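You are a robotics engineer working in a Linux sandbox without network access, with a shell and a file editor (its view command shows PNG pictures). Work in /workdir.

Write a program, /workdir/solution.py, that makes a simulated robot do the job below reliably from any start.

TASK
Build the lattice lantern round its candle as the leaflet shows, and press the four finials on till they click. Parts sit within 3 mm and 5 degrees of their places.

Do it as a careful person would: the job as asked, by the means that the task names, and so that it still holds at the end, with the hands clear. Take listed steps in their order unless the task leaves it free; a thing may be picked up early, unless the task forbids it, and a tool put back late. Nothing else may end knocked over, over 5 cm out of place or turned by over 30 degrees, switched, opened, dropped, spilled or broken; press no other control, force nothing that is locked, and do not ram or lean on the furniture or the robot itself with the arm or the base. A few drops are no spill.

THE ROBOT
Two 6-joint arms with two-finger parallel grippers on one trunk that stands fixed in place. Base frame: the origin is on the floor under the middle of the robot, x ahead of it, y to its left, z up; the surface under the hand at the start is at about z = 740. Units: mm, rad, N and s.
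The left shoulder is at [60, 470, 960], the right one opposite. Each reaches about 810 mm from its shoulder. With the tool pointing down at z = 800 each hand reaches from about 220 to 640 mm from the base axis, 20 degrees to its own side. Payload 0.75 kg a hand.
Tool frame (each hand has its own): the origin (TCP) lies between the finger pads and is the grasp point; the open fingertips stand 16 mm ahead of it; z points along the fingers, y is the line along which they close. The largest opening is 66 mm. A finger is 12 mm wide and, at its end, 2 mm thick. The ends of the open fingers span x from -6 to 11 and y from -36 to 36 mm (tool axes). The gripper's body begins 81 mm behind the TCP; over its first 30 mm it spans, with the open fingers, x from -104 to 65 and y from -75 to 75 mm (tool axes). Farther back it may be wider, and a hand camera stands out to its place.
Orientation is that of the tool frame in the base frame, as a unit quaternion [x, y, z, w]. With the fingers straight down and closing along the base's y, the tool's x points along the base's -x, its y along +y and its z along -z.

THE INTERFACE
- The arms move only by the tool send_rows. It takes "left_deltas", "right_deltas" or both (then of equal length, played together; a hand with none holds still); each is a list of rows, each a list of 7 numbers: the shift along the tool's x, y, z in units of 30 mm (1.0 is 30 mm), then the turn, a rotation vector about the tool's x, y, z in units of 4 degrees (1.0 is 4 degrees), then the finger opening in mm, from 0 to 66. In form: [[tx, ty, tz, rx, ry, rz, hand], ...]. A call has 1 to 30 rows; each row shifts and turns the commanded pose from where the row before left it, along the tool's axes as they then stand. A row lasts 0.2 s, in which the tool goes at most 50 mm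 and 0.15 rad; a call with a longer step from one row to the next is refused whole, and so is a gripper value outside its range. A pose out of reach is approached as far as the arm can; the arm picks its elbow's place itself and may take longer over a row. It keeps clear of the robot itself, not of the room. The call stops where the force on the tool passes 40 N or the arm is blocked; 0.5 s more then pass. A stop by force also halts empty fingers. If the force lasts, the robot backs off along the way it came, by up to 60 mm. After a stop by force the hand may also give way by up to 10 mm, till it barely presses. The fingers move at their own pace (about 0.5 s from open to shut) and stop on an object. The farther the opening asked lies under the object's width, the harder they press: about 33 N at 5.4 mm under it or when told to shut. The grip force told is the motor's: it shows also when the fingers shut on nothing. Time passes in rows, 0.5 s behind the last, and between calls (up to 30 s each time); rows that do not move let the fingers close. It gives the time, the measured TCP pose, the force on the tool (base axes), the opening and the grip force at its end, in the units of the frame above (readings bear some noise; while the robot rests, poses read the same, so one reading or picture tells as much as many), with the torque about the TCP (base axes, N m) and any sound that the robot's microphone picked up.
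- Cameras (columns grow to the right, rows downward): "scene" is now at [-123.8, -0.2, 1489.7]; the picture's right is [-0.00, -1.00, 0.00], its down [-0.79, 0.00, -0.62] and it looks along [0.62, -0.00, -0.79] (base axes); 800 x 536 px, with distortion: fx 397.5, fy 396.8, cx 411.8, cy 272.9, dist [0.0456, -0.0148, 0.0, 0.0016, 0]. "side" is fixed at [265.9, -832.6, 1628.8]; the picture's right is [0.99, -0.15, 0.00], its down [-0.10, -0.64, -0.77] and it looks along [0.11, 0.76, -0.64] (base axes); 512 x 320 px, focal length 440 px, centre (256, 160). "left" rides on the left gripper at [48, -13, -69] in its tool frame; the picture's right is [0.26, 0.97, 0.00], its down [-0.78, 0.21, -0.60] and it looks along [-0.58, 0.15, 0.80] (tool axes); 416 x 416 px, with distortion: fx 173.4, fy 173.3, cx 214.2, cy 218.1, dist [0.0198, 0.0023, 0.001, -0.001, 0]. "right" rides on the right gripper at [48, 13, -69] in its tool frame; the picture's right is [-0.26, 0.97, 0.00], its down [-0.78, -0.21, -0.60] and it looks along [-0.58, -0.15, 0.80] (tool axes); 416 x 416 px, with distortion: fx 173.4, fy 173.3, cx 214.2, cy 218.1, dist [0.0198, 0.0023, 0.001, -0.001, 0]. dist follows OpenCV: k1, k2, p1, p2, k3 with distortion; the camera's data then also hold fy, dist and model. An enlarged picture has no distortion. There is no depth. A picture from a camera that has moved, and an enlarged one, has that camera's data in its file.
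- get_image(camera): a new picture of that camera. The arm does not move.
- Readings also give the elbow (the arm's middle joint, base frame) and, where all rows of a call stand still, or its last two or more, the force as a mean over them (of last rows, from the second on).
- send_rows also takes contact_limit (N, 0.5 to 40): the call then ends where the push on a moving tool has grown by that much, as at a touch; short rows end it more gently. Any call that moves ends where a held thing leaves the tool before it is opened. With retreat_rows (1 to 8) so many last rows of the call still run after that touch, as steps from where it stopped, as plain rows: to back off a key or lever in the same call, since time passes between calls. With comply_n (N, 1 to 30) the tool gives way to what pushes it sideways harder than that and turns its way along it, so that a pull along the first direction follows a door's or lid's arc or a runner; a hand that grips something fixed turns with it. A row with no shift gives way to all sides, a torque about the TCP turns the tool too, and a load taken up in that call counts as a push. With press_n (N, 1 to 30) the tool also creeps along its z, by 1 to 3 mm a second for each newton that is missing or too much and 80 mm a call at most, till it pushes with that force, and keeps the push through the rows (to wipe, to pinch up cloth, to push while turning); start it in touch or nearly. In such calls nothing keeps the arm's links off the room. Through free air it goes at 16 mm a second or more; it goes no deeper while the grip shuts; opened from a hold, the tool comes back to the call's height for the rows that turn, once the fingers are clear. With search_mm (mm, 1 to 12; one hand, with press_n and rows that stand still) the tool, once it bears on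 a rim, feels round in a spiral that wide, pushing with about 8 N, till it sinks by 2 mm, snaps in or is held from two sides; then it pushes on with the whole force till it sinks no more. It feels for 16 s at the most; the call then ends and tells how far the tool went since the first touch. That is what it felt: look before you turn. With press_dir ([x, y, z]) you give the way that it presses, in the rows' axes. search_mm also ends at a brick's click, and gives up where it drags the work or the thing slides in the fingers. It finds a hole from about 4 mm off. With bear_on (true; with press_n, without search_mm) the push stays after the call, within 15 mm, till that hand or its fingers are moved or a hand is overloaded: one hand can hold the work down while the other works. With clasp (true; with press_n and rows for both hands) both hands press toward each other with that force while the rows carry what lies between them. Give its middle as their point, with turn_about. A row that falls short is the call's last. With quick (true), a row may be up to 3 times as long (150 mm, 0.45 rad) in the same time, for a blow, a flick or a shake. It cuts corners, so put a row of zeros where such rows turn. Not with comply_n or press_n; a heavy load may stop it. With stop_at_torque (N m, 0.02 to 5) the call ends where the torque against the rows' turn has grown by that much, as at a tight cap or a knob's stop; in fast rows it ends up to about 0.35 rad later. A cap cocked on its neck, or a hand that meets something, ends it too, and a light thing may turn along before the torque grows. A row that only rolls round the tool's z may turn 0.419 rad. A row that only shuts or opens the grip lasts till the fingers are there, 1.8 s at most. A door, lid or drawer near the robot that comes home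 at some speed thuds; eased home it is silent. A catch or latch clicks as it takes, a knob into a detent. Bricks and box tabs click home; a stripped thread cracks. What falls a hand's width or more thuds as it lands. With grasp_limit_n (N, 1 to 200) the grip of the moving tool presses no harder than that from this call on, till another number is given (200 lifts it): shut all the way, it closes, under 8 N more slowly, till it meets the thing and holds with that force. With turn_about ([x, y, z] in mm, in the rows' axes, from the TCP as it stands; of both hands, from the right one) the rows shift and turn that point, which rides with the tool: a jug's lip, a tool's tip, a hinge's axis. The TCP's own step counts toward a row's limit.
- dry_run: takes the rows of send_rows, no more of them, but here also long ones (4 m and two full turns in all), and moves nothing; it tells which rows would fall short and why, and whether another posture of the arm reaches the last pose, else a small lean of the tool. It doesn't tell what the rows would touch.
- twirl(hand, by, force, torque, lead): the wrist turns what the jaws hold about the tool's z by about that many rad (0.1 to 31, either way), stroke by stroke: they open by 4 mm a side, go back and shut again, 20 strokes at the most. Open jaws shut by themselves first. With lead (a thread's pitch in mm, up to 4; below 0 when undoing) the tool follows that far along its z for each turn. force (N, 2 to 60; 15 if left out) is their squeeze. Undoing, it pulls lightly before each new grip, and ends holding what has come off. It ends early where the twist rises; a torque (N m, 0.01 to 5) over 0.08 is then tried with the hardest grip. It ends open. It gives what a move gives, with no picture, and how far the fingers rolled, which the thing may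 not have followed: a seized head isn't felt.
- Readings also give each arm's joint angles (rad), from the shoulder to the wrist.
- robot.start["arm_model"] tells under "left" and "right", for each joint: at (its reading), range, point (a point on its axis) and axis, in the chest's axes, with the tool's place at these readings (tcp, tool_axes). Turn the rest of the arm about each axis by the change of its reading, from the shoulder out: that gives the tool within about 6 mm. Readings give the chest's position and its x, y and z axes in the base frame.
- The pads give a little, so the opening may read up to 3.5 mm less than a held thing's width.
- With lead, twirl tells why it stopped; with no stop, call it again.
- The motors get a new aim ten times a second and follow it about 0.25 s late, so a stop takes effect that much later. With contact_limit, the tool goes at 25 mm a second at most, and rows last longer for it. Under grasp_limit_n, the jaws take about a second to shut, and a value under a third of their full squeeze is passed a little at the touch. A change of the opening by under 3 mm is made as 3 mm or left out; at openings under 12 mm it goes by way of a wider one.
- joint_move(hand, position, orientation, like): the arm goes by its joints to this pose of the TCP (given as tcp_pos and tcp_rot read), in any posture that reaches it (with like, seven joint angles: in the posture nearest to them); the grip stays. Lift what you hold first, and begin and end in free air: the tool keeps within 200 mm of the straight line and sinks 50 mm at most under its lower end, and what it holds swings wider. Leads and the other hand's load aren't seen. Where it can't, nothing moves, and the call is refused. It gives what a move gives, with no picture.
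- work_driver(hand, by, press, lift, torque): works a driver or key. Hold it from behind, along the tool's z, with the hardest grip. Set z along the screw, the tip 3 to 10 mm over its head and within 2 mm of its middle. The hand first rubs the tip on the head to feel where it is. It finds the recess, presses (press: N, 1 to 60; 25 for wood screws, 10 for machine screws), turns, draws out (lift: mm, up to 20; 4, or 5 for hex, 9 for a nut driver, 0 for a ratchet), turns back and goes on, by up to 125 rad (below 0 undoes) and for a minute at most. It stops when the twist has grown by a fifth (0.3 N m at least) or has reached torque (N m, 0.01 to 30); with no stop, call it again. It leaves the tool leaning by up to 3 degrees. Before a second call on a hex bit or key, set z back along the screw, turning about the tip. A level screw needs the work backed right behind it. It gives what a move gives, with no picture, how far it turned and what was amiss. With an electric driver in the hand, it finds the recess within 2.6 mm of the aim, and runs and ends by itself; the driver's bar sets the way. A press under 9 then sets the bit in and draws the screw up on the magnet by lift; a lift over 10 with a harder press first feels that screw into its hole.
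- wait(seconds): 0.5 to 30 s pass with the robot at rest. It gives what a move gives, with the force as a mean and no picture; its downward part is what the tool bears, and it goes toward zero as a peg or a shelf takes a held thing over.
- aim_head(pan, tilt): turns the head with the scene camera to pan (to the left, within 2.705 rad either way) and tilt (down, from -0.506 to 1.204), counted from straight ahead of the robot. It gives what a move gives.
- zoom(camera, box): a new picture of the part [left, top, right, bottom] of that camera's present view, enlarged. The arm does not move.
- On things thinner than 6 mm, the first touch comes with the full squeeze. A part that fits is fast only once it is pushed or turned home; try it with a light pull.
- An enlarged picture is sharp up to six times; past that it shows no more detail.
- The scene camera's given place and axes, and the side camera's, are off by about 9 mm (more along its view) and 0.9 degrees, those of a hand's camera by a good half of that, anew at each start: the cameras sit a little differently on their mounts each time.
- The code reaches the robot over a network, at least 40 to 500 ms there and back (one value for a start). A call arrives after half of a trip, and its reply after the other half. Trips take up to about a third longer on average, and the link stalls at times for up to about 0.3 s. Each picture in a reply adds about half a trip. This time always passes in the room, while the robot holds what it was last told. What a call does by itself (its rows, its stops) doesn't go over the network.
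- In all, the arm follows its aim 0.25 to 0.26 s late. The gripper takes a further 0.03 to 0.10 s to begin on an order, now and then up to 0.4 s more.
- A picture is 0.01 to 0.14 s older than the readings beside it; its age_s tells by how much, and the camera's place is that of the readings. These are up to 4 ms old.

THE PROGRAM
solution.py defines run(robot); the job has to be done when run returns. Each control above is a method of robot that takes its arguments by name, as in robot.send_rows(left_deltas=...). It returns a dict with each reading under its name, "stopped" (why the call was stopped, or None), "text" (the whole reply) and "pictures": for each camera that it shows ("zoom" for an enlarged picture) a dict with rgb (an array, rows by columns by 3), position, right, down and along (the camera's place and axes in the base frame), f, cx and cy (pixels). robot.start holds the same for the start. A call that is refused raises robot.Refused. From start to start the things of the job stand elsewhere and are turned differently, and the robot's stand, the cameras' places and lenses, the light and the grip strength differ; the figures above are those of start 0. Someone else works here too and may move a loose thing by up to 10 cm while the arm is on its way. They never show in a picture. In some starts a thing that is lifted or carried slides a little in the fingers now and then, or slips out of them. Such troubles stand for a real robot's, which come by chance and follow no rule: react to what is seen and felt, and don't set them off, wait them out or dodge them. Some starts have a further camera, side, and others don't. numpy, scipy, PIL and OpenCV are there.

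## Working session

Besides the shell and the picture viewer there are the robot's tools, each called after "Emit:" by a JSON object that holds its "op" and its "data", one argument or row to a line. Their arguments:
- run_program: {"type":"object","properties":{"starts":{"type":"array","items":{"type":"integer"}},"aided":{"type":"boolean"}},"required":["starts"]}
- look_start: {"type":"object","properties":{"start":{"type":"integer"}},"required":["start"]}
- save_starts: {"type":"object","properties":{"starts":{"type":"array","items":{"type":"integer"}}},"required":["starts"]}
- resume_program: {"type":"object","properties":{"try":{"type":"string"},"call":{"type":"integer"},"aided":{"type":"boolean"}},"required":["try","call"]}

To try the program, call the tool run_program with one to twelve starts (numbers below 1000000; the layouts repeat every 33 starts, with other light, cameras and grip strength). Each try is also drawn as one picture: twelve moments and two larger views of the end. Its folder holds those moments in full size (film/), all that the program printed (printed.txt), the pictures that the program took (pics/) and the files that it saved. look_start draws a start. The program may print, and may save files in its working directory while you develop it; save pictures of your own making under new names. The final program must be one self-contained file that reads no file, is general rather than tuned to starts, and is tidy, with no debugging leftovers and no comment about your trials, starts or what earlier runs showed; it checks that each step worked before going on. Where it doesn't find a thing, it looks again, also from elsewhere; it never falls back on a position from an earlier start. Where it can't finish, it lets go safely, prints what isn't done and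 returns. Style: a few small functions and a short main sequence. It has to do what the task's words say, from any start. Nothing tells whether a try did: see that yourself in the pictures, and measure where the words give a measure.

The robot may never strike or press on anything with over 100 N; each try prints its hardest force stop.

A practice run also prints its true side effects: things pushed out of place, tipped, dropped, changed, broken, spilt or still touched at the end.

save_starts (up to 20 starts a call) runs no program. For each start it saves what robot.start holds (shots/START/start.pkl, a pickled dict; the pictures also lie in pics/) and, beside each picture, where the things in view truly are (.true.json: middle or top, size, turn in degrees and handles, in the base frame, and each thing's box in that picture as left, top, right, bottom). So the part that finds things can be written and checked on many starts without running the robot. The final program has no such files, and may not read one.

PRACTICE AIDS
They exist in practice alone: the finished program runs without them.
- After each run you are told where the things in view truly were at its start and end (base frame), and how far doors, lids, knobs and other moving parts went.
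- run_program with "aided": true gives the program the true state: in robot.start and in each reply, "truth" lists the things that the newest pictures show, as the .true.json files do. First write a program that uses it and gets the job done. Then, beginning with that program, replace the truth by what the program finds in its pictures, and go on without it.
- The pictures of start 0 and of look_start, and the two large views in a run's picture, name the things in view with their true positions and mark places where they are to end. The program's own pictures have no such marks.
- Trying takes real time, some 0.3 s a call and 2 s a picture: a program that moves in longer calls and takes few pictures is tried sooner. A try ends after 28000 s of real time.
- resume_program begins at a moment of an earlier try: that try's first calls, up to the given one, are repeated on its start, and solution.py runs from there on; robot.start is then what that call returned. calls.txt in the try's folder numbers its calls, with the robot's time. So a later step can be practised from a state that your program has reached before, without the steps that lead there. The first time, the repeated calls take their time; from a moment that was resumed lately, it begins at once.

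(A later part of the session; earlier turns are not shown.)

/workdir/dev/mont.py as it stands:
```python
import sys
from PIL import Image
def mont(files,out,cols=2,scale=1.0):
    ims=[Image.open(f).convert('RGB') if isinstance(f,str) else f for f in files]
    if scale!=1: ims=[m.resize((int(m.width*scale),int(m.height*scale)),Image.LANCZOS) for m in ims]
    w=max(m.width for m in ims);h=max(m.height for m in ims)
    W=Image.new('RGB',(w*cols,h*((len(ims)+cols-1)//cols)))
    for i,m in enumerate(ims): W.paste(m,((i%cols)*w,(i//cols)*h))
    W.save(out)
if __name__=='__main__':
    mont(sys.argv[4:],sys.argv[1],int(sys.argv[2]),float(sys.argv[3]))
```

```bash
cd /workdir; cat src/90_main.py src/98_debug.py dev/ck.py dev/resume.py dev/build.sh dev/ed.py dev/lib.py; ls dev runs
```

```text
# ---------------------------------------------------------------- the job

def look_around(bench, arms, shape):
    """Searches with the hands' cameras for a part that the head's does not show."""
    for x, y in itertools.product((0.8, 0.25), (0.15, 0.5, 0.85)):
        arm, spot = arms[y < 0.6], np.r_[bench.low + (x, y) * (bench.high - bench.low), TABLE]
        options = lookouts(arm, bench, [spot], 220)
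        if len(options):
            travel(arm, arm.tool(options[arm.camera(options)[:, 2, 2].argmin()]), obstacles(bench))
            bench.search_missing(arm, arm.view(), [arm.fingers()])
            park(arm, bench)
        if any(thing.state != "built" for thing in bench.all(shape)):
            return
    raise Trouble(f"a {shape.name} was not found")


def bring_base_near(bench, arms):
    """Clears the way and slides the base to where the hands reach all round it."""
    for _ in range(12):
        move = choose_site(bench, arms)
        path = slide_path(bench.base.pose, move.goal)
        blocking = in_the_way(bench, path)
        if blocking:
            keep_free = [(BASE, where) for where in path] + [(Shape().block(110, 0, 22), move.goal)]
            perform(bench, next_move(bench, arms, blocking[:1], [move.goal @ SEATS[blocking[0].shape][0]], keep_free))
        else:
            perform(bench, move)
        bench.survey()
        distance, angle = apart(bench.base.pose, move.goal)
        if distance < 12 and angle < 8 * DEG:
            return
    raise Trouble("the base could not be brought near")


def assemble(bench, arms, shape):
    """Fills all seats of one kind of part."""
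    for _ in range(6 + 3 * len(SEATS[shape])):
        if not bench.free_seats(shape):
            return
        checkpoint(bench.robot, bench, arms)
        if all(thing.state == "built" for thing in bench.all(shape)):
            look_around(bench, arms, shape)
        parts = [thing for thing in bench.all(shape) if thing.state != "built"]
        perform(bench, next_move(bench, arms, parts, bench.free_seats(shape)))
        bench.survey()
    raise Trouble(f"a {shape.name} could not be put in its place")


def run(robot):
    robot = Counted(robot); SNAPS[0] = 0  # trace
    arms, left_to_do = [Arm(robot, side) for side in ("left", "right")], list(SEATS)
    try:
        if RESUME:  # trace
            bench, arms = restore(robot, RESUME)  # trace
            for shape in SEATS: assemble(bench, arms, shape)  # trace
            return print("DONE")  # trace
        for arm in arms:
            clear_the_view(arm)
        bench = Bench(robot)
        bench.find_fixtures()
        bench.survey()
        for arm in arms:
            arm.errors[6:9] = arms[0].errors[6:9]
            calibrate(arm, bench)
            park(arm, bench)
        bench.survey()
        bring_base_near(bench, arms)
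        while left_to_do:
            assemble(bench, arms, left_to_do[0])
            del left_to_do[0]
        print("The lantern is built.")
    except Trouble as trouble:
        print(f"Stopped: {trouble}. Not done: {', '.join(shape.name for shape in left_to_do)}.")


SNAPS = [0]


def trace(*values):
    with np.printoptions(precision=2, suppress=True, linewidth=200):
        print(*[round(float(v), 2) if isinstance(v, (float, np.floating)) else v for v in values])


def snap(name, view, placed, cover=()):
    SNAPS[0] += 1
    im = np.uint8(view.image)[..., ::-1].copy()
    scale = max(1, 800 // max(im.shape))
    im = cv2.resize(im, None, fx=scale, fy=scale, interpolation=cv2.INTER_CUBIC)
    for i, (shape, where) in enumerate(placed):
        for u in (view.project(view.edges(shape, where, [*placed[:i], *placed[i + 1:], *cover])[0]) + .5) * scale - .5:
            cv2.circle(im, (int(round(u[0] * 8)), int(round(u[1] * 8))), 9, (0, 255, 0) if i == 0 else (255, 255, 0), -1, cv2.LINE_AA, 3)
    cv2.imwrite(f"s{SNAPS[0]:03d}_{name}.jpg", im)
    print(f"      [s{SNAPS[0]:03d}]")


import pickle, io, os


class Counted:
    def __init__(s, robot, n=0): s.robot, s.n = robot, n
    def __getattr__(s, name):
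        a = getattr(s.robot, name)
        if not callable(a) or name == 'Refused': return a
        def call(**k):
            s.n += 1
            return a(**k)
        return call


def named():
    return {**{s.name: s for s in (BASE, POST, PANE, CROWN, GRILLE, SOCKET, CANDLE, FINIAL, POST_RACK, PANE_RACK)},
            **{k: v for k, v in globals().items() if isinstance(v, type) and k in ('Arm', 'Bench', 'View', 'Thing')}}


def checkpoint(robot, bench, arms):
    ids = {id(v): k for k, v in named().items()}; ids[id(robot)] = 'robot'
    class P(pickle.Pickler):
        def persistent_id(s, o): return ids.get(id(o))
    for arm in arms: arm.reply = {k: v for k, v in arm.reply.items() if k != 'pictures'}
    with open(f'ck{robot.n}.pkl', 'wb') as f: P(f).dump((bench, arms))
    print('CHECKPOINT', robot.n, [(t.shape.name[:3]) for t in bench.all('built')])


def restore(robot, path):
    objs = {**named(), 'robot': robot}
    class U(pickle.Unpickler):
        def persistent_load(s, k): return objs[k]
    robot.n = int(os.path.basename(path)[2:-4])
    return U(open(path, 'rb')).load()
RESUME = None
#!/bin/bash
# build.sh [extra files]: solution.py from the sources
cd /workdir; cat src/[0-9]*.py "$@" > solution.py; python -m py_compile solution.py; wc -l solution.py
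def edit(f,*pairs):
    f='/workdir/'+f;s=open(f).read()
    for a,b in pairs:
        assert s.count(a)==1,(f,a,s.count(a))
        s=s.replace(a,b)
    open(f,'w').write(s)
def cut(f,start,end,new):
    f='/workdir/'+f;s=open(f).read();a=s.index(start);b=s.index(end,a) if end else len(s)
    open(f,'w').write(s[:a]+new+s[b:])
"""dev loader: from lib import *"""
import glob,json,pickle,os,sys,time
from PIL import Image
_src=''.join(open(f).read() for f in sorted(glob.glob('/workdir/src/[0-9]*.py')))
exec(compile(_src,'src','exec'),globals())
np.set_printoptions(precision=2,suppress=True,linewidth=160)
from mont import mont
def load(path):
    path=path[:-4] if path.endswith('.png') else path
    d=json.load(open(path+'.json'));d['rgb']=np.array(Image.open(path+'.png').convert('RGB'));v=View(d);v.rgb=d['rgb'];return v
def draw(view,placed,scale=1,color=(0,255,0),cover=()):
    im=getattr(view,'rgb',None)
    if im is None: im=np.uint8(view.image)
    im=cv2.resize(im,None,fx=scale,fy=scale,interpolation=cv2.INTER_CUBIC)
    for i,(sh,O) in enumerate(placed):
        P,D=view.edges(sh,O,placed[:i]+placed[i+1:]+list(cover))
        for u in (view.project(P)+.5)*scale-.5: cv2.circle(im,(int(round(u[0]*8)),int(round(u[1]*8))),7,color,-1,cv2.LINE_AA,3)
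    return Image.fromarray(im)
def truth(s):
    return json.load(open(f'/workdir/shots/{s%33}/pics/000_scene.true.json'))['things']
def fit_dims(maker,params,items,sigma=(5,5,5,2,2,2),iters=6,prior=2.0,verbose=True):
    """items: list of [views, pose, cover]; every item has its own pose."""
    names=list(params);x=np.array([params[k] for k in names],float);x0=x.copy()
    sg=spread(*sigma);M0=[it[1] for it in items];tw=np.zeros((len(items),6))
    for width in [3,2]+[1.3]*(iters-2):
        sh=maker(**dict(zip(names,x)));alt=[maker(**dict(zip(names,x+1e-4*e))) for e in np.eye(len(x))]
        n=len(x)+6*len(items);H=np.zeros((n,n));g=np.zeros(n);H[:len(x),:len(x)]=np.eye(len(x))/prior**2;g[:len(x)]=(x0-x)/prior**2;rr=[]
        for k,it in enumerate(items):
            M=it[1];sl=np.r_[np.arange(len(x)),len(x)+6*k+np.arange(6)]
            H[sl[-6:],sl[-6:]]+=sg**-2.;g[sl[-6:]]-=tw[k]/sg**2
            for v in it[0]:
                eye=apply(inv(M),v.pose[:3,3]);P0,_=sh.outline(eye);P,D=v.edges(sh,M,it[2] if len(it)>2 else ())
                if not len(P): continue
                idx=np.linalg.norm(apply(M,P0)[None]-P[:,None],axis=2).argmin(1)
                S,G=v.across(P,D,8);r,w=nearest_edges(S,width);cols=[]
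                for a in alt:
                    P1=a.outline(eye)[0]
                    cols.append((((P1-P0)[idx]@M[:3,:3].T)*G).sum(1)*1e4 if len(P1)==len(P0) else np.zeros(len(P)))
                J=np.c_[np.array(cols).T,G,np.cross(P-M[:3,3],G)]
                H[np.ix_(sl,sl)]+=J.T@(J*w[:,None]);g[sl]+=J.T@(w*r);rr.append((np.sum(w*r*r),np.sum(w),len(w)))
        d=np.linalg.solve(H,g);x=x+d[:len(x)];tw+=d[len(x):].reshape(-1,6)
        for k,it in enumerate(items): it[1]=pose(M0[k][:3,3]+tw[k,:3],Rotation.from_rotvec(tw[k,3:]).as_matrix()@M0[k][:3,:3])
    sd=np.sqrt(np.diag(np.linalg.inv(H)));a=np.sum(rr,0)
    if verbose: print(' '.join(f'{k}={v:.2f}({s:.2f})' for k,v,s in zip(names,x,sd)),'rms',np.sqrt(a[0]/a[1]).round(2),'q',(a[1]/a[2]).round(2))
    return dict(zip(names,x))
dev:
base0.py
build.sh
ck.py
dims.py
ed.py
fake.py
kin.py
leaflets.pkl
lib.py
models.py
models2.py
mont.py
o1.txt
o2.txt
plot.py
resume.py
t1.py
t10.py
t11.py
t12.py
t13.py
t14.py
t15.py
t16.py
t17.py
t18.py
t19.py
t2.py
t20.py
t3.py
t4.py
t5.py
t6.py
t7.py
t8.py
t9.py
vis.py
x1.py
x2.py
x3.py
x4.py
x5.py
x6.py
x7.py
x8.py

runs:
003_start0
004_start0
005_start0
006_start12
007_start3
008_start3
009_start33
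009_start34
009_start35
009_start36
009_start37
009_start38
009_start39
009_start40
009_start41
009_start42
009_start43
009_start44
010_start7
011_start45
012_start45
013_start45
014_start15
015_start15
016_start15
017_start15
018_start15
018_start46
019_start15
020_start15
021_start15
022_start48
022_start66
022_start73
```

```bash
cd /workdir; cat runs/022_start48/printed.txt | cut -c1-200 | tail -40; ls runs/022_start48 runs/022_start48/pics | head -80
```

```text
search pane rack [ 453.54 -180.58  736.98] 0.72 0.92
search base [563.63  -6.63 737.76] 0.91 0.93
edges -154.78 -390.0 375.0
leaflet [268.22 -70.08] 0.0
refit True base 0.91 [ 0. -0. -0.  0. -0.  0.]
      [s001]
search crown [633.22 249.54 745.47] 0.83 0.97
search grille [385.9  254.13 739.87] 0.87 0.99
search socket [ 375.66 -126.1   739.58] 0.67 0.69
search candle [378.15 122.79 740.2 ] 0.64 0.96
search finial [ 434.93 -282.12  749.12] 0.7 0.99
search finial [ 406.73 -333.48  749.06] 0.61 0.9
search finial [ 323.36 -257.82  748.88] 0.7 0.85
search finial [ 507.61 -306.57  749.  ] 0.77 0.85
calib [ 0.31  0.69  1.02  0.42  1.49 -0.44] 0.52 [ 0.53 -8.51 -6.43  1.11 -3.76  2.86]
calib [ 0.23  0.74  0.97  0.52  1.52 -0.64] 0.5 [-1.21 -8.44 -6.79  0.82 -3.76  2.81]
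   FORCE [-6.2, 1.4, -0.7]
calib [ 0.22  0.78  0.9   0.51  1.56 -0.95] 0.5 [-3.15 -7.34 -6.1   0.55 -4.27  2.88]
   FORCE [-7.6, 1.1, -0.2]
calib [ 0.17  0.9   0.74  0.59  1.64 -1.51] 0.44 [-11.52   1.82  -3.42   1.4   -3.28   2.83]
   FORCE [7.6, 0.0, -1.1]
calib [ 0.09  0.87  0.93  0.72  1.53 -1.83] 0.48 [-8.63 -3.8  -3.03 -0.52 -3.89  3.1 ]
   FORCE [6.0, -0.3, -0.5]
calib [ 0.24  0.7   1.01  0.48  1.42 -1.87] 0.49 [-8.68 -7.19 -5.19 -1.29 -3.99  2.48]
calib [ 0.27  0.77  0.87  0.43  1.5  -2.15] 0.42 [-8.37 -6.2  -1.64 -1.77 -4.16  3.34]
calib [ 0.6   0.73  0.79 -0.05  1.53 -1.82] 0.5 [-9.98 -6.98 -1.11 -1.22 -4.28  2.53]
   FORCE [5.2, -4.5, 1.0]
calib [ 0.69  0.64  0.95 -0.17  1.38 -2.37] 0.58 [-10.19  -2.52   1.35  -2.23  -3.58   2.57]
calib [ 0.01  0.5   1.78  1.14  1.12 -0.  ] 0.56 [-0.82 -6.31  2.78 -0.18 -1.94  0.39]
calib [ 1.28  1.14  0.64 -0.96  1.47  0.97] 0.58 [-9.8  -3.97 -6.7  -0.02 -0.1   0.64]
calib [ 1.23  0.83  1.14 -0.96  0.75  1.08] 0.55 [-5.6  -0.49  0.96  0.05 -0.13  0.65]
calib [ 1.09  0.27  2.12 -1.32  0.77  0.88] 0.5 [ 0.45 -0.55 -1.3  -0.02 -0.3  -0.08]
calib [ 0.79  0.09  2.21 -0.95  0.33  0.45] 0.46 [-0.89 -0.85 -0.25  0.02 -0.24  0.12]
calib [ 0.89  0.15  2.13 -1.18  0.43 -2.2 ] 0.69 [ 0.65  1.39 -0.99  0.06  0.48  0.11]
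calib [ 0.22  0.28  1.89  0.82  0.74 -2.05] 0.51 [-0.43 -1.53 -0.69 -0.3   0.07 -0.01]
calib [ 0.23  0.37  1.66  0.64  0.9  -2.35] 0.51 [-0.35 -0.93 -0.27 -0.19  0.07 -0.05]
calib [ 0.29  0.37  1.59  0.5   0.93 -2.36] 0.53 [-0.55 -0.98 -0.29 -0.21  0.22 -0.04]
calib [ 0.26  0.34  1.67  0.56  0.92 -1.4 ] 0.5 [ 0.05 -1.53 -0.21 -0.29 -0.19 -0.03]
calib [ 0.01  0.57  1.65  1.01  1.16 -1.27] 0.53 [ 1.35 -1.99  1.16 -0.29 -0.48 -0.22]
Stopped: the left hand's camera could not be matched to the table. Not done: socket, candle, post, pane, crown, finial, grille.
runs/022_start48:
calls.txt
film
film.png
pics
printed.txt
s001_refit.jpg
solution.py

runs/022_start48/pics:
000_left.json
000_left.png
000_right.json
000_right.png
000_scene.json
000_scene.png
000_side.json
000_side.png
010_scene.json
010_scene.png
011_zoom.json
011_zoom.png
012_zoom.json
012_zoom.png
013_zoom.json
013_zoom.png
014_zoom.json
014_zoom.png
015_zoom.json
015_zoom.png
016_zoom.json
016_zoom.png
017_zoom.json
017_zoom.png
018_zoom.json
018_zoom.png
019_zoom.json
019_zoom.png
020_zoom.json
020_zoom.png
021_zoom.json
021_zoom.png
023_zoom.json
023_zoom.png
024_zoom.json
024_zoom.png
025_zoom.json
025_zoom.png
026_zoom.json
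026_zoom.png
029_zoom.json
029_zoom.png
031_zoom.json
031_zoom.png
034_zoom.json
034_zoom.png
036_zoom.json
036_zoom.png
039_zoom.json
039_zoom.png
041_zoom.json
041_zoom.png
044_zoom.json
044_zoom.png
046_zoom.json
046_zoom.png
049_zoom.json
049_zoom.png
056_zoom.json
056_zoom.png
061_zoom.json
061_zoom.png
063_zoom.json
063_zoom.png
066_zoom.json
066_zoom.png
068_zoom.json
068_zoom.png
073_zoom.json
073_zoom.png
```

```bash
cd /workdir; grep -v -e settle -e FORCE runs/022_start66/printed.txt | grep -n -e CHECK -e plan -e Moving -e TROUBLE -e HEARD -e site -e Stopped -e search | cut -c1-200
```

```text
1:search post rack [435.84 239.67 743.67] 0.76 0.94
2:search pane rack [438.28 -78.32 739.05] 0.74 0.92
3:search base [569.98  92.73 738.88] 0.91 0.9
8:search crown [574.8  391.26 747.72] 0.83 0.96
9:search grille [347.61 382.04 739.89] 0.85 0.99
10:search socket [403.61 172.65 739.56] 0.65 0.72
11:search candle [357.56 -30.39 740.04] 0.62 0.87
12:search finial [ 453.44 -208.51  748.99] 0.61 0.95
13:search finial [432.91  10.6  749.22] 0.73 0.94
14:search finial [378.09  45.54 749.08] 0.71 0.95
15:search finial [ 404.85 -179.3   748.97] 0.79 0.9
35:site 7.03 [375.    83.82] 0.0 0.69
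36:plan socket 2.0 0 3 0.0 left 10.0
48:site 6.33 [375.    83.82] 0.0 0.69
49:plan finial 4.01 0 43 1.55 left 60.0
61:site 5.63 [375.    83.82] 0.0 0.69
62:plan finial 3.48 0 25 1.02 left 70.0
74:site 4.93 [375.    83.82] 0.0 0.69
80:CHECKPOINT 162 ['bas']
81:plan socket 0.32 0 0 0.32 left 0.0
87:TROUBLE stopped in row 6 (left hand): the held thing left the tool; the commanded pose is now the measured one 0.0
88:Moving the socket: stopped in row 6 (left hand): the held thing left the tool; the commanded pose is now the measured one.
93:CHECKPOINT 181 ['bas']
94:plan socket 0.32 0 0 0.32 left 0.0
100:TROUBLE there is no clear way 46.0
103:Moving the socket: there is no clear way.
108:CHECKPOINT 203 ['bas']
109:plan socket 0.32 0 0 0.32 left 0.0
129:CHECKPOINT 235 ['bas', 'soc']
130:plan candle 0.1 0 0 0.1 left 20.0
151:CHECKPOINT 265 ['bas', 'soc', 'can']
152:plan post 0.08 0 0 0.03 left 15.0
173:CHECKPOINT 300 ['pos', 'bas', 'soc', 'can']
174:plan post 0.05 0 0 0.0 left 10.0
195:CHECKPOINT 327 ['pos', 'pos', 'bas', 'soc', 'can']
196:plan post 0.05 0 1 0.0 left 10.0
217:CHECKPOINT 357 ['pos', 'pos', 'pos', 'bas', 'soc', 'can']
218:plan post 0.05 0 0 0.05 left 20.0
249:CHECKPOINT 405 ['pos', 'pos', 'pos', 'pos', 'bas', 'soc', 'can']
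250:plan pane 9.0 1 1 2.58 left 49.0
336:TROUBLE the pane does not go in 3.8
338:Moving the pane: a pose is out of reach.
339:HEARD  thud
344:search pane [427.37  46.1  742.4 ] 0.22 0.29
345:CHECKPOINT 528 ['pos', 'pos', 'pos', 'pos', 'bas', 'soc', 'can']
346:plan pane 6.47 0 2 0.33 right 35.0
384:search pane [427.03  22.85 742.35] 0.2 0.42
385:search pane [458.19 190.01 742.47] 0.19 0.31
386:CHECKPOINT 579 ['pos', 'pos', 'pos', 'pos', 'pan', 'bas', 'soc', 'can']
387:plan pane 6.09 1 0 4.83 right 63.0
506:TROUBLE the pane does not go in 3.8
508:Moving the pane: the pane does not go in.
513:search pane [648.67 -76.47 742.31] 0.27 0.66
514:search pane [648.43 -76.23 742.16] 0.27 0.68
515:search pane [ 658.89 -100.12  742.11] 0.2 0.58
516:search pane [739.79  15.33 742.06] 0.22 0.86
517:CHECKPOINT 759 ['pos', 'pos', 'pos', 'pos', 'pan', 'bas', 'soc', 'can']
518:plan pane 1.29 0 2 1.29 right 42.0
521:Moving the pane: the pane is not where it was.
524:search pane [648.6  -76.35 742.22] 0.27 0.65
525:search pane [647.73 -76.25 742.41] 0.26 0.7
526:search pane [658.76 -99.91 742.11] 0.17 0.54
527:search pane [739.88  15.36 741.99] 0.22 0.85
528:CHECKPOINT 774 ['pos', 'pos', 'pos', 'pos', 'pan', 'bas', 'soc', 'can']
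529:plan pane 1.29 0 2 1.29 right 42.0
546:TROUBLE the hand's camera has lost the pane 3.8
547:HEARD  thud, thud
560:Moving the pane: the hand's camera has lost the pane.
563:search post [352.13  77.98 739.98] 0.14 1.0
564:search post [429.84 127.59 740.03] 0.15 1.0
565:search post [412.18  90.77 739.97] 0.14 1.0
566:search post [357.26  15.32 740.02] 0.14 1.0
567:Stopped: the lantern was not found. Not done: pane, crown, finial, grille.
```

```bash
cd /workdir; sed -n '80,108p;249,345p' runs/022_start66/printed.txt | cut -c1-170
```

```text
refit True base 0.91 [-0.01 -0.    0.01  0.    0.    0.  ]
      [s016]
refit True finial 0.78 [ 2.41 -1.34  0.09 -0.02  0.01  1.2 ]
      [s017]
site 4.93 [375.    83.82] 0.0 0.69
sight base 0.76 [-1.24  0.24  1.14 -0.02  0.07  0.14]
      [s018]
   settle [0.95 0.07 2.18]
   settle [ 1.54 -0.44  1.87]
   FORCE [2.6, -1.0, 6.2]
   settle [ 1.61 -0.59  1.7 ]
   settle [ 1.13 -0.33  1.81]
   settle [ 0.79 -0.3   1.86]
   settle [ 0.78 -0.28  1.78]
grasp 55.9 [ 1.62  0.02  1.07 -0.02  0.06  0.13]
refit True base 0.83 [ 7.98  2.31  0.09 -0.    0.01  1.05]
      [s019]
CHECKPOINT 162 ['bas']
plan socket 0.32 0 0 0.32 left 0.0
sight socket 0.7 [-0.8  -0.43  0.42 -0.1  -0.01  0.  ]
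      [s020]
   settle [-1.13 -0.55 -0.44]
   settle [ 0.55  0.49 -0.6 ]
grasp 46.0 [-0.73  0.15 -0.6   0.18 -0.03  0.4 ]
   refine socket 0.65 0.65 [ 0.22  0.12 -0.01 -0.01 -0.04 -0.  ]
      [s021]
TROUBLE stopped in row 6 (left hand): the held thing left the tool; the commanded pose is now the measured one 0.0
Moving the socket: stopped in row 6 (left hand): the held thing left the tool; the commanded pose is now the measured one.
refit True base 0.84 [-0.23 -0.04  0.1  -0.   -0.02 -0.  ]
refit True post 0.78 [-0.04 -0.04  0.14  0.01  0.03 -0.03]
      [s051]
refit True post 0.83 [-0.12  0.49 -0.81 -0.23  0.78  0.38]
      [s052]
CHECKPOINT 327 ['pos', 'pos', 'bas', 'soc', 'can']
plan post 0.05 0 1 0.0 left 10.0
sight post 0.71 [ 0.43  0.41  0.14  0.01 -0.09  1.25]
      [s053]
   settle [ 0.45 -0.88 -0.03]
   settle [-0.46 -0.44 -2.19]
   settle [-0.71  0.66 -1.11]
grasp 19.0 [-0.86  0.69 -0.98 -0.29 -0.21  0.13]
   refine post 0.62 0.65 [-0.04 -0.09  0.15 -0.46 -0.35 -0.25]
      [s054]
   refine post 0.73 0.73 [-0.37 -0.25  0.38  0.01 -0.07  0.03]
   refine post 0.58 0.58 [ 0.02  0.08  0.05 -0.06  0.01 -0.13]
      [s055]
   settle [-0.48 -2.33  2.28]
   settle [-0.58 -1.27  0.79]
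   settle [ 0.35 -0.84  0.71]
   settle [ 0.45 -0.87  0.3 ]
   settle [ 0.18 -0.36 -0.33]
over [ 0.18 -0.36 18.17 -0.12 -0.03  0.2 ]
down 9 [ 1.33 -0.02 11.13  0.03 -0.21 -0.02] [1.2, -0.7, 0.7]
down 0 [-0.26  1.52  0.38  0.22  0.03  0.35] [-1.3, 2.8, 3.4]
pressed 4 [-0.12  1.34  0.37  0.18  0.01  0.34] [-0.1, -0.3, 8.1]
   refine post 0.74 0.74 [0.11 0.4  0.18 0.04 0.04 0.04]
   refine post 0.56 0.65 [ 0.2  -0.07 -0.69 -0.28 -1.33 -0.61]
      [s056]
seen [ 2.36  1.32  0.9   0.34 -1.35  0.97]
refit True post 0.71 [-0.16  0.02  0.26 -0.    0.    0.16]
      [s057]
refit True post 0.71 [-0.1   0.43 -0.72 -0.04  0.48  0.46]
      [s058]
CHECKPOINT 357 ['pos', 'pos', 'pos', 'bas', 'soc', 'can']
plan post 0.05 0 0 0.05 left 20.0
sight post 0.66 [-0.04  0.12  0.11  0.02 -0.2   1.22]
      [s059]
   settle [ 2.73 -0.64  2.62]
   settle [ 0.34 -0.1   1.38]
grasp 19.0 [ 0.79  0.11  1.18 -0.06  0.01  0.18]
   refine post 0.64 0.66 [ 0.03  0.04  0.06 -0.46 -0.71 -0.05]
      [s060]
   refine post 0.7 0.7 [ 0.02 -0.69 -0.15  0.07 -0.09 -0.05]
   refine post 0.59 0.6 [-0.08  0.08  0.04 -0.12  0.12 -0.03]
      [s061]
   settle [-1.18 -3.13 -0.62]
   settle [ 1.36 -2.26  2.29]
   settle [ 0.55 -0.59 -0.24]
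over [ 0.55 -0.59 18.26 -0.23 -0.15  0.44]
down 9 [ 4.42 -2.46 15.19 -0.47 -0.78  0.24] [-1.0, 0.1, 10.7]
   refine post 0.69 0.69 [-0.13  0.13 -0.19 -0.   -0.07 -0.02]
   refine post 0.67 0.69 [-0.15  0.07  0.12 -0.65  1.39 -0.01]
      [s062]
   settle [ 1.44 -3.12  2.49]
   settle [ 1.16 -1.31  1.23]
   settle [ 0.88 -0.6   0.9 ]
   settle [ 0.16 -0.88  0.31]
   settle [-0.37 -0.77  0.07]
   settle [ 0.05 -1.41 -0.49]
over [ 0.23  0.87 18.29  0.03 -0.07  0.14]
down 9 [ 3.03 -0.51 14.14 -0.2  -0.6   0.05] [-1.1, 2.2, 9.9]
   refine post 0.68 0.68 [-0.66  0.18 -0.5   0.08  0.04  0.18]
   refine post 0.73 0.73 [-0.12 -0.02 -0.01 -0.18  0.34 -0.15]
      [s063]
   settle [-0.62 -0.72  0.14]
   settle [0.7  1.22 0.16]
   settle [-0.96  0.09 -0.01]
   settle [-0.42  1.99  0.55]
   settle [-0.7   0.18  0.47]
   settle [ 1.3  -0.13  1.2 ]
over [ 1.07 -0.76 19.52 -0.12 -0.15  0.06]
down 9 [ 0.82 -0.24  7.88 -0.02 -0.12  0.01] [0.3, -0.1, 1.1]
down 0 [ 0.94 -0.18  0.87 -0.   -0.17 -0.18] [-1.1, 0.5, 5.6]
pressed 4 [ 0.54  0.19  0.81  0.1  -0.03  0.06] [-0.4, 1.1, 5.9]
   refine post 0.66 0.66 [ 0.7   0.05  0.54  0.11 -0.04 -0.1 ]
   refine post 0.7 0.7 [-0.03 -0.   -0.03  0.17 -0.44 -0.19]
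      [s064]
seen [ 1.44  0.4   0.31 -0.08 -0.35  0.29]
refit True post 0.67 [-0.06 -0.04  0.18 -0.07 -0.01 -0.14]
      [s065]
refit True post 0.77 [ 0.05  0.28  0.05  0.09 -0.16 -0.02]
      [s066]
CHECKPOINT 405 ['pos', 'pos', 'pos', 'pos', 'bas', 'soc', 'can']
plan pane 9.0 1 1 2.58 left 49.0
   FORCE [-5.2, 3.9, 0.2]
sight pane 0.61 [ 0.06 -0.71  1.55 -0.13  0.11 -0.03]
      [s067]
   FORCE [-5.3, 5.5, 0.2]
   settle [0.57 0.56 0.14]
grasp 3.8 [-0.27 -0.57  0.52 -0.01 -0.22 -0.07]
   refine pane 0.46 0.45 [ 0.51  0.11  0.15 -0.56 -0.4   0.27]
      [s068]
   FORCE [0.4, 1.6, 6.1]
   refine post 0.79 0.81 [-0.86  0.52  0.03 -0.02 -0.12 -0.02]
   refine pane 0.45 0.47 [ 0.25 -0.12  0.01 -0.42  3.    0.42]
      [s069]
```

```bash
cd /workdir; grep -v -e settle -e FORCE runs/022_start66/printed.txt | sed -n '80,108p;249,300p;330,345p' | cut -c1-170
```

```text
CHECKPOINT 162 ['bas']
plan socket 0.32 0 0 0.32 left 0.0
sight socket 0.7 [-0.8  -0.43  0.42 -0.1  -0.01  0.  ]
      [s020]
grasp 46.0 [-0.73  0.15 -0.6   0.18 -0.03  0.4 ]
   refine socket 0.65 0.65 [ 0.22  0.12 -0.01 -0.01 -0.04 -0.  ]
      [s021]
TROUBLE stopped in row 6 (left hand): the held thing left the tool; the commanded pose is now the measured one 0.0
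Moving the socket: stopped in row 6 (left hand): the held thing left the tool; the commanded pose is now the measured one.
refit True base 0.84 [-0.23 -0.04  0.1  -0.   -0.02 -0.  ]
      [s022]
refit True socket 0.65 [-3.31 -1.16 -0.52  0.01 -0.05 -0.  ]
      [s023]
CHECKPOINT 181 ['bas']
plan socket 0.32 0 0 0.32 left 0.0
sight socket 0.72 [-1.26 -0.67  0.76 -0.11 -0.   -0.01]
      [s024]
grasp 46.4 [-0.71  0.12 -0.16  0.09 -0.21 -0.03]
   refine socket 0.67 0.67 [-1.55  0.38 -0.46 -0.09  0.52 -0.01]
      [s025]
TROUBLE there is no clear way 46.0
   refine socket 0.7 0.7 [-0.01  0.02  0.02 -0.08  0.02 -0.  ]
      [s026]
Moving the socket: there is no clear way.
refit True base 0.85 [-0.05 -0.01  0.08 -0.   -0.01 -0.  ]
      [s027]
refit True socket 0.66 [ 2.6   0.91  0.1   0.01 -0.    0.  ]
      [s028]
CHECKPOINT 203 ['bas']
CHECKPOINT 405 ['pos', 'pos', 'pos', 'pos', 'bas', 'soc', 'can']
plan pane 9.0 1 1 2.58 left 49.0
sight pane 0.61 [ 0.06 -0.71  1.55 -0.13  0.11 -0.03]
      [s067]
grasp 3.8 [-0.27 -0.57  0.52 -0.01 -0.22 -0.07]
   refine pane 0.46 0.45 [ 0.51  0.11  0.15 -0.56 -0.4   0.27]
      [s068]
   refine post 0.79 0.81 [-0.86  0.52  0.03 -0.02 -0.12 -0.02]
   refine pane 0.45 0.47 [ 0.25 -0.12  0.01 -0.42  3.    0.42]
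      [s069]
over [ -2.07  -1.64 132.81  -0.3    0.15   0.09]
down 124 [  1.37  -4.6  130.68  -0.68  -0.68  -0.47] [0.1, -1.0, 10.2]
   refine post 0.83 0.86 [-1.55  0.53 -0.29  0.03 -0.16 -0.11]
   refine pane 0.44 0.68 [-0.24 -3.    4.06 -2.87 -3.19 -2.31]
      [s070]
over [ -0.81   1.83 132.47   0.12   0.22   0.4 ]
down 124 [  3.42  -1.57 129.44  -0.28  -0.7    0.1 ] [0.7, -1.4, 7.1]
   refine post 0.77 0.78 [-0.09  0.08 -0.17 -0.02  0.04 -0.08]
   refine pane 0.7 0.7 [ 0.23 -0.27  0.15  0.18 -1.41 -0.14]
      [s071]
over [  0.4    0.18 133.39  -0.21  -0.09   0.36]
down 124 [  3.67  -1.9  130.12  -0.57  -0.83   0.06] [0.0, 0.6, 6.9]
   refine post 0.75 0.75 [-0.01 -0.07  0.05 -0.03  0.02 -0.08]
   refine pane 0.72 0.72 [ 0.03 -0.06  0.02  0.11 -0.13 -0.07]
      [s072]
over [ -0.71  -0.28 132.95  -0.05   0.16  -0.08]
down 124 [  4.08  -2.55 130.75  -0.41  -0.83  -0.53] [0.9, -0.3, 6.7]
   refine post 0.76 0.76 [ 0.02  0.02 -0.14 -0.04  0.04 -0.03]
   refine pane 0.72 0.72 [ 0.02 -0.01  0.01 -0.1   0.03  0.15]
      [s073]
over [  0.06  -0.09 132.74   0.18   0.07  -0.15]
down 124 [  4.85  -2.61 131.21  -0.37  -1.2   -0.42] [2.2, -1.3, 7.7]
   refine post 0.73 0.74 [ 0.09 -0.25  0.08 -0.05 -0.   -0.04]
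   refine pane 0.72 0.7 [-0.03  0.   -0.03 -0.01  0.09 -0.  ]
      [s074]
over [  0.07  -0.08 132.78   0.15   0.08  -0.16]
down 124 [  4.7   -2.74 131.34  -0.43  -1.04  -0.43] [1.5, -2.6, 9.1]
   refine post 0.71 0.71 [-0.19  0.41 -0.12  0.02 -0.01 -0.06]
   refine pane 0.74 0.73 [ 0.02 -0.05  0.01 -0.02 -0.06  0.08]
      [s075]
over [ -0.35   0.52 133.5   -0.14   0.02  -0.03]
down 124 [  4.15  -1.5  132.2   -0.51  -1.04  -0.1 ] [0.7, -0.6, 7.7]
   refine post 0.76 0.76 [ 0.31  0.1   0.19 -0.02  0.01  0.01]
   refine pane 0.73 0.73 [ 0.    0.01 -0.01  0.1   0.05 -0.16]
      [s076]
over [ -0.19  -0.36 133.58  -0.04   0.04  -0.09]
down 124 [  3.2   -3.01 132.    -0.57  -0.96  -0.55] [1.3, -0.8, 7.7]
   refine post 0.75 0.75 [ 0.13 -0.25  0.07 -0.01 -0.    0.03]
   refine pane 0.72 0.68 [ 0.    0.02 -0.    0.01  0.05 -0.04]
      [s077]
over [  0.74   0.79 132.93   0.17   0.04  -0.01]
down 124 [  4.84  -0.99 131.18  -0.21  -0.9    0.06] [0.4, -1.9, 7.5]
down 124 [  4.22  -0.97 131.14  -0.44  -1.07   0.1 ] [1.6, -1.5, 7.8]
   refine post 0.76 0.76 [-0.02  0.38  0.04  0.   -0.03 -0.04]
   refine pane 0.71 0.71 [-0.01 -0.01 -0.02  0.1  -0.01 -0.1 ]
      [s084]
over [ -0.68  -0.39 133.05   0.17   0.18  -0.04]
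down 124 [  4.72  -3.51 131.4   -0.33  -0.94  -0.14] [0.6, -0.4, 8.3]
TROUBLE the pane does not go in 3.8
   refine pane rack 0.0 0.0 [ 0. -0.  0.  0. -0.  0.]
Moving the pane: a pose is out of reach.
HEARD  thud
refit True post 0.6 [-2.07  1.57  0.1  -0.02 -0.01 -0.36]
      [s085]
refit True pane 0.26 [-1.36  2.23 -0.12 -0.1  -0.11 -0.29]
      [s086]
search pane [427.37  46.1  742.4 ] 0.22 0.29
CHECKPOINT 528 ['pos', 'pos', 'pos', 'pos', 'bas', 'soc', 'can']
```

```bash
cd /workdir; R=runs/022_start66; python dev/mont.py pics/a.png 3 0.62 $R/s068*.jpg $R/s069*.jpg $R/s070*.jpg $R/s072*.jpg $R/s084*.jpg $R/s086*.jpg
```

```text
(no output)
```

View /workdir/pics/a.png

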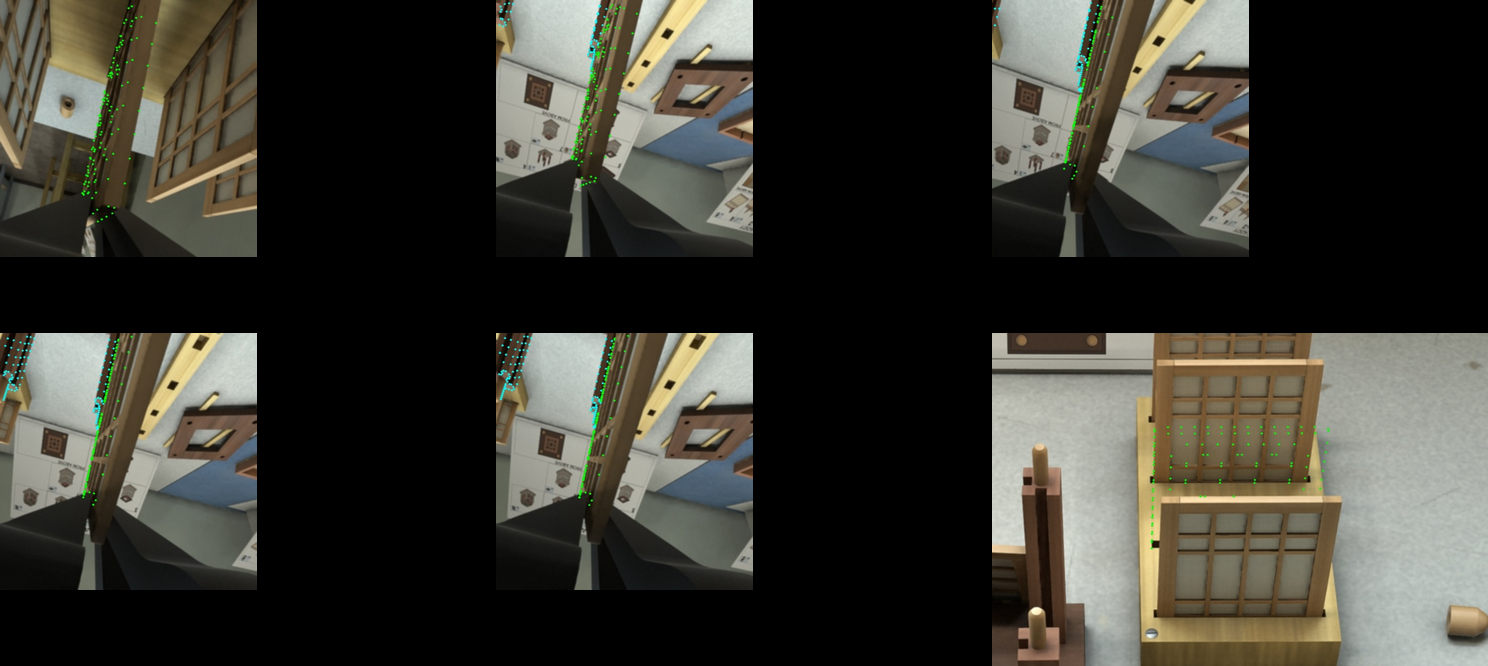

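```bash
cd /workdir; grep -v -e settle -e FORCE -e '\[s[0-9]*\]' runs/022_start66/printed.txt | awk '/CHECKPOINT 579/{f=1} f' | sed -n '1,24p;70,125p' | cut -c1-150
```

```text
CHECKPOINT 579 ['pos', 'pos', 'pos', 'pos', 'pan', 'bas', 'soc', 'can']
plan pane 6.09 1 0 4.83 right 63.0
sight pane 0.57 [ 0.63 -1.04  1.25 -0.03  0.17 -0.05]
grasp 3.8 [-0.26  0.01 -0.07  0.12  0.03  0.04]
   refine pane 0.49 0.54 [-0.67  0.11  2.56  0.21 -1.49 -0.52]
   refine post 0.86 0.89 [ 0.76 -0.17 -0.49  0.05  0.05 -0.06]
   refine pane 0.42 0.46 [ 0.02  0.08 -0.06 -0.18  0.9   0.37]
over [ -0.13   0.02 132.28  -0.15  -0.01  -0.02]
down 124 [  3.38   1.91 129.01   0.78  -0.18  -0.56] [2.1, 1.7, 3.9]
   refine post 0.88 0.89 [-0.04 -0.22 -0.02  0.05 -0.02 -0.04]
   refine pane 0.46 0.49 [-0.   -0.    0.03  0.17 -0.16 -0.12]
over [ -0.48  -0.18 132.99  -0.07   0.13   0.06]
down 124 [  0.76   0.57 126.06  -0.05   0.05  -0.12] [1.2, -0.2, 2.3]
down 110 [  0.97   1.45 111.22   0.23   0.03  -0.12] [0.4, -0.9, 1.7]
down 55 [ 1.79  0.72 57.59  0.13 -0.24 -0.26] [-0.1, 0.8, 0.0]
down 0 [ 2.68  2.13  7.12  0.52 -0.12 -0.57] [-1.0, -3.7, 5.9]
   refine post 0.76 0.78 [-0.02  0.28  0.03 -0.09 -0.01 -0.1 ]
   refine pane 0.49 0.49 [-0.02  0.06  0.03 -0.02 -0.1  -0.02]
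over [ -0.43  -0.29 132.57  -0.14   0.05   0.03]
down 124 [  1.47   0.03 127.89   0.12  -0.31  -0.27] [0.6, -0.7, 2.0]
   refine post 0.88 0.9 [-0.08 -0.03  0.08  0.01 -0.02 -0.05]
   refine pane 0.47 0.48 [ 0.04 -0.01 -0.    0.05  0.02 -0.03]
over [ -0.1    0.66 132.33   0.16  -0.03   0.18]
down 124 [  1.49   0.73 127.52   0.18  -0.07  -0.26] [0.8, 0.5, 0.2]
down 124 [ -0.8    1.24 127.69   0.4   -0.11   0.02] [0.8, 0.8, 3.3]
down 110 [  0.86   4.69 123.82   1.67  -0.28  -0.58] [-0.8, -1.7, 6.6]
   refine post 0.61 0.66 [-2.75 -0.42  0.16  0.09 -0.05 -0.44]
   refine pane 0.43 0.41 [ 0.03  0.1  -0.14 -0.2   0.75  0.84]
over [  0.56  -0.72 132.24  -0.01  -0.2    0.14]
down 124 [  0.74  -0.91 123.72   0.01   0.22  -0.48] [0.6, -0.9, 1.2]
down 110 [  2.51   3.01 122.1    1.33  -0.16  -0.68] [2.1, -0.7, 6.5]
   refine post 0.68 0.78 [-4.65  0.29  0.68 -0.04 -0.05 -0.15]
   refine pane 0.45 0.38 [ 0.1  -0.12 -0.   -0.05 -0.42  0.18]
over [  0.3    1.06 133.66   0.1    0.04  -0.02]
down 124 [  0.73   1.   123.99   0.1    0.14  -0.25] [0.1, -2.3, 2.7]
down 110 [  3.37   4.59 120.59   1.19  -0.18  -0.76] [2.4, -0.6, 7.2]
   refine post 0.4 0.67 [ 3.53  3.58 -0.39 -0.05  0.03 -0.97]
   refine pane 0.41 0.4 [-0.04 -0.04 -0.05  0.14 -0.1   0.02]
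over [ -1.18  -0.12 133.22  -0.02  -0.03   0.01]
down 124 [ -0.92  -0.01 123.7    0.04   0.13  -0.06] [-0.4, 0.8, 1.5]
down 110 [ -0.44   3.7  122.66   1.24   0.09  -0.33] [-0.2, -0.3, 6.4]
   refine post 0.65 0.68 [-0.49  1.22  0.29 -0.2  -0.05 -0.23]
   refine pane 0.44 0.46 [ 0.07  0.03  0.   -0.45 -0.64  0.24]
over [ -0.03   0.29 133.82   0.09   0.04   0.06]
down 124 [  0.52   0.03 125.     0.04  -0.07   0.14] [-0.7, 0.3, 2.9]
down 110 [  0.4    4.45 122.72   1.2   -0.06   0.23] [-0.6, -0.3, 5.3]
   refine post 0.56 0.58 [-0.4   1.11  0.24 -0.19 -0.04 -0.19]
   refine pane 0.41 0.36 [-0.43 -0.19 -0.06 -0.03 -2.89 -0.53]
over [ -0.93   0.99 133.43  -0.01   0.21  -0.04]
down 124 [ -0.88   0.69 127.13   0.06   0.12  -0.03] [0.1, 0.9, 1.9]
down 110 [  0.07   5.29 123.05   1.36   0.04  -0.44] [0.2, -0.3, 6.8]
   refine post 0.46 0.56 [-2.38 -5.79  0.17  0.06 -0.01  0.57]
   refine pane 0.43 0.48 [-1.52  0.19  0.3   0.1  -3.12 -0.53]
over [ -0.25  -0.93 133.91   0.15   0.21  -0.14]
down 124 [  1.46   1.17 126.32   0.59  -0.05  -0.45] [1.7, 0.9, 3.5]
down 110 [  5.11   2.32 120.22   1.46  -0.48  -0.83] [1.9, -0.2, 6.4]
TROUBLE the pane does not go in 3.8
   refine pane rack 0.0 0.0 [ 0.  0.  0.  0. -0.  0.]
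Moving the pane: the pane does not go in.
refit True post 0.64 [ 0.48  0.47  0.05  0.01 -0.03 -0.06]
refit True pane 0.23 [-4.14 -1.96 -0.49 -0.01 -0.21 -0.4 ]
search pane [648.67 -76.47 742.31] 0.27 0.66
search pane [648.43 -76.23 742.16] 0.27 0.68
search pane [ 658.89 -100.12  742.11] 0.2 0.58
search pane [739.79  15.33 742.06] 0.22 0.86
CHECKPOINT 759 ['pos', 'pos', 'pos', 'pos', 'pan', 'bas', 'soc', 'can']
plan pane 1.29 0 2 1.29 right 42.0
sight pane 0.33 [-2.29  1.1   0.02  0.    0.12 -3.96]
Moving the pane: the pane is not where it was.
refit True post 0.64 [-0.04  0.    0.05  0.   -0.01  0.01]
search pane [648.6  -76.35 742.22] 0.27 0.65
search pane [647.73 -76.25 742.41] 0.26 0.7
search pane [658.76 -99.91 742.11] 0.17 0.54
search pane [739.88  15.36 741.99] 0.22 0.85
CHECKPOINT 774 ['pos', 'pos', 'pos', 'pos', 'pan', 'bas', 'soc', 'can']
plan pane 1.29 0 2 1.29 right 42.0
sight pane 0.61 [-2.6   0.93  0.35  0.05 -0.08 -3.9 ]
grasp 4.2 [-1.09  0.21 -0.61 -0.07 -0.11  0.08]
   refine pane 0.52 0.48 [ 0.29 -0.06  0.16 -0.01 -2.99 -0.31]
   refine post 0.68 0.69 [-0.27  0.64 -0.06  0.53  0.61  0.47]
```

```bash
cd /workdir; grep -v -e settle -e FORCE -e '\[s[0-9]*\]' runs/022_start73/printed.txt | grep -e site -e plan -e Mov -e TROU -e seen -e 'sight pane' -e 'refit.*pane' -e Stop| cut -c1-150
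```

```text
site 1.61 [370.   121.78] 75.0 0.01
plan socket 0.32 0 0 0.32 left 0.0
seen [-0.15 -0.63 -0.14 -0.02  0.31 -0.16]
plan candle 0.0 0 0 0.0 left 10.0
seen [ 0.58 -0.12  0.61 -0.12  0.24  0.37]
plan post 0.0 0 0 0.0 left 10.0
seen [ 0.71  0.37 -0.71 -0.34 -0.33  0.13]
plan post 0.0 0 0 0.0 left 10.0
seen [ 0.31  1.58 -0.18  0.83 -0.59 -0.01]
plan post 0.0 0 0 0.0 left 10.0
seen [ 0.12  0.25  0.53 -0.   -0.38  0.11]
plan post 0.0 0 0 0.0 left 10.0
seen [ 0.08 -0.29 -0.38  0.21 -0.14 -0.01]
plan pane 2.86 0 2 0.21 left 28.0
sight pane 0.65 [ 0.28 -1.71  0.34 -0.1   0.25  0.12]
seen [ 5.5  -1.61  0.27 -0.6  -2.3  -0.39]
refit True pane 0.72 [-0.02 -0.2  -0.77 -0.04  0.    0.16]
plan pane 2.64 1 2 0.74 right 35.0
sight pane 0.62 [-1.13 -0.27  0.23  0.15 -0.26 -0.96]
TROUBLE the pane does not go in 3.8
seen [-0.23  1.74  5.41 -1.35  0.28 -0.99]
Moving the pane: the pane does not go in.
refit True pane 0.2 [ 2.1  -2.97  0.28  0.28  0.08 -3.4 ]
plan pane 52.52 0 0 0.68 left 35.0
sight pane 0.66 [ 0.35 -1.82  0.53 -0.12  0.09 -0.01]
seen [ 1.1  -0.24 -1.69 -0.33 -0.05  0.05]
refit True pane 0.76 [-0.27  0.88 -1.86 -0.09  0.19 -0.06]
plan pane 51.86 0 1 0.86 right 35.0
sight pane 0.55 [-1.61  1.95  0.54 -0.05 -0.19 -1.45]
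seen [-0.07  2.91  0.36  1.04  0.16  0.67]
refit True pane 0.54 [ 0.12  0.21  0.21  0.04 -0.39  0.33]
refit False pane 0.43 [ 0.22  0.85  0.03  0.01 -0.07 -0.61]
plan pane 51 0 0 inf left 0.0
Stopped: no hand can move the pane. Not done: pane, crown, finial, grille.
```

```bash
cd /workdir; grep -v -e settle -e FORCE runs/022_start73/printed.txt | awk '/plan pane 2.64/{f=1} f' | sed -n '1,30p' | cut -c1-150;  grep -v -e settle -e FORCE runs/022_start73/printed.txt | grep -A22 TROUBLE | cut -c1-150; grep -A3 "refit True pane 0.2" runs/022_start73/printed.txt
```

```text
plan pane 2.64 1 2 0.74 right 35.0
sight pane 0.62 [-1.13 -0.27  0.23  0.15 -0.26 -0.96]
      [s071]
grasp 3.8 [ 0.54 -0.4  -0.08 -0.15 -0.18  0.  ]
   refine pane 0.55 0.55 [-0.2   0.3   0.02 -0.28  0.06 -0.16]
      [s072]
   refine post 0.68 0.68 [ 0.11  0.44  0.02 -0.01  0.1   0.47]
   refine pane 0.51 0.48 [ 0.06 -0.01 -0.04 -0.38 -0.01 -0.02]
      [s073]
over [  0.48  -0.4  134.5   -0.01  -0.07  -0.03]
down 124 [  1.59   1.67 131.53   0.73  -0.37  -0.29] [3.3, 4.8, 3.7]
   refine post 0.66 0.66 [ 0.46 -0.12  0.09 -0.07  0.04  0.15]
   refine pane 0.5 0.56 [ 0.34  2.37  1.74  1.39 -1.71  2.73]
      [s074]
over [ -0.46   0.1  134.21  -0.11  -0.05   0.32]
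down 124 [  1.05   1.88 128.51   0.47  -0.22  -0.06] [2.6, 5.8, 3.1]
   refine post 0.64 0.64 [-0.42  0.18  0.03  0.04  0.02  0.09]
   refine pane 0.43 0.42 [-0.05  0.01 -0.02 -0.26  0.09  0.49]
      [s075]
over [ -0.22  -0.29 131.84  -0.3    0.11  -0.05]
down 124 [ -0.48   0.92 128.31   0.38  -0.05   0.11] [3.0, 6.7, 1.7]
   refine post 0.64 0.64 [ 0.12  0.09  0.11 -0.01  0.   -0.02]
   refine pane 0.45 0.42 [-0.03 -0.04 -0.01 -0.15 -0.06  0.34]
      [s076]
over [  0.48   0.17 134.03   0.01  -0.1    0.25]
down 124 [  0.92   0.5  128.28   0.4   -0.23  -0.03] [3.0, 6.0, 3.5]
   refine post 0.63 0.63 [-0.11  0.26  0.    0.02  0.   -0.02]
   refine pane 0.45 0.44 [-0.17 -0.15 -0.08 -0.07  0.3   0.32]
      [s077]
over [ -0.36  -0.4  131.5   -0.11   0.05  -0.02]
TROUBLE the pane does not go in 3.8
   refine pane rack 0.73 0.73 [ 0.08 -0.2  -0.02 -0.01  0.    0.01]
   refine pane 0.57 0.59 [-0.08  0.16 -0.06  0.23  0.25 -0.47]
      [s089]
over [ 0.06  0.43 33.37  0.03  0.02 -0.18]
down 24 [-0.89  2.15 25.34  0.47  0.31 -0.4 ] [-0.7, -0.3, 3.0]
down 10 [-1.35  3.24 12.04  0.61  0.22 -0.35] [-0.6, 0.9, 3.7]
down 0 [-0.25  4.23  5.89  0.8   0.08 -0.22] [-2.2, -1.2, 5.7]
pressed 4 [-0.68  6.01  5.47  0.99  0.06 -0.41] [-0.2, 0.1, 10.2]
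   refine pane rack 0.77 0.81 [-0.08  0.06  0.07 -0.01  0.   -0.01]
   refine pane 0.58 0.64 [-0.95 -0.87 -0.    0.19  2.33  0.61]
      [s090]
seen [-0.23  1.74  5.41 -1.35  0.28 -0.99]
   refine pane rack 0.85 0.85 [-0.06 -0.2  -0.02 -0.01  0.01 -0.03]
   refine pane 0.65 0.66 [ 0.33 -0.12  0.28  0.57  0.69 -0.83]
      [s091]
over [ 0.05 -0.51 33.55 -0.04  0.05 -0.09]
down 24 [ 0.21  3.39 26.01  0.8  -0.09 -0.26] [-0.6, -0.4, 3.1]
down 10 [-0.65  3.33 11.5   0.78  0.05 -0.33] [-0.5, -0.3, 3.5]
down 0 [ 1.06  4.23  6.1   0.87 -0.01 -0.51] [-6.3, -2.5, 6.6]
   refine pane rack 0.73 0.74 [ 0.03  0.14  0.02  0.01 -0.    0.03]
   refine pane 0.68 0.71 [ 0.38  0.73  0.37 -0.38  1.03 -0.43]
      [s092]
refit True pane 0.2 [ 2.1  -2.97  0.28  0.28  0.08 -3.4 ]
      [s107]
refit True finial 0.77 [ 0.    0.   -0.01 -0.   -0.    0.05]
      [s108]
```

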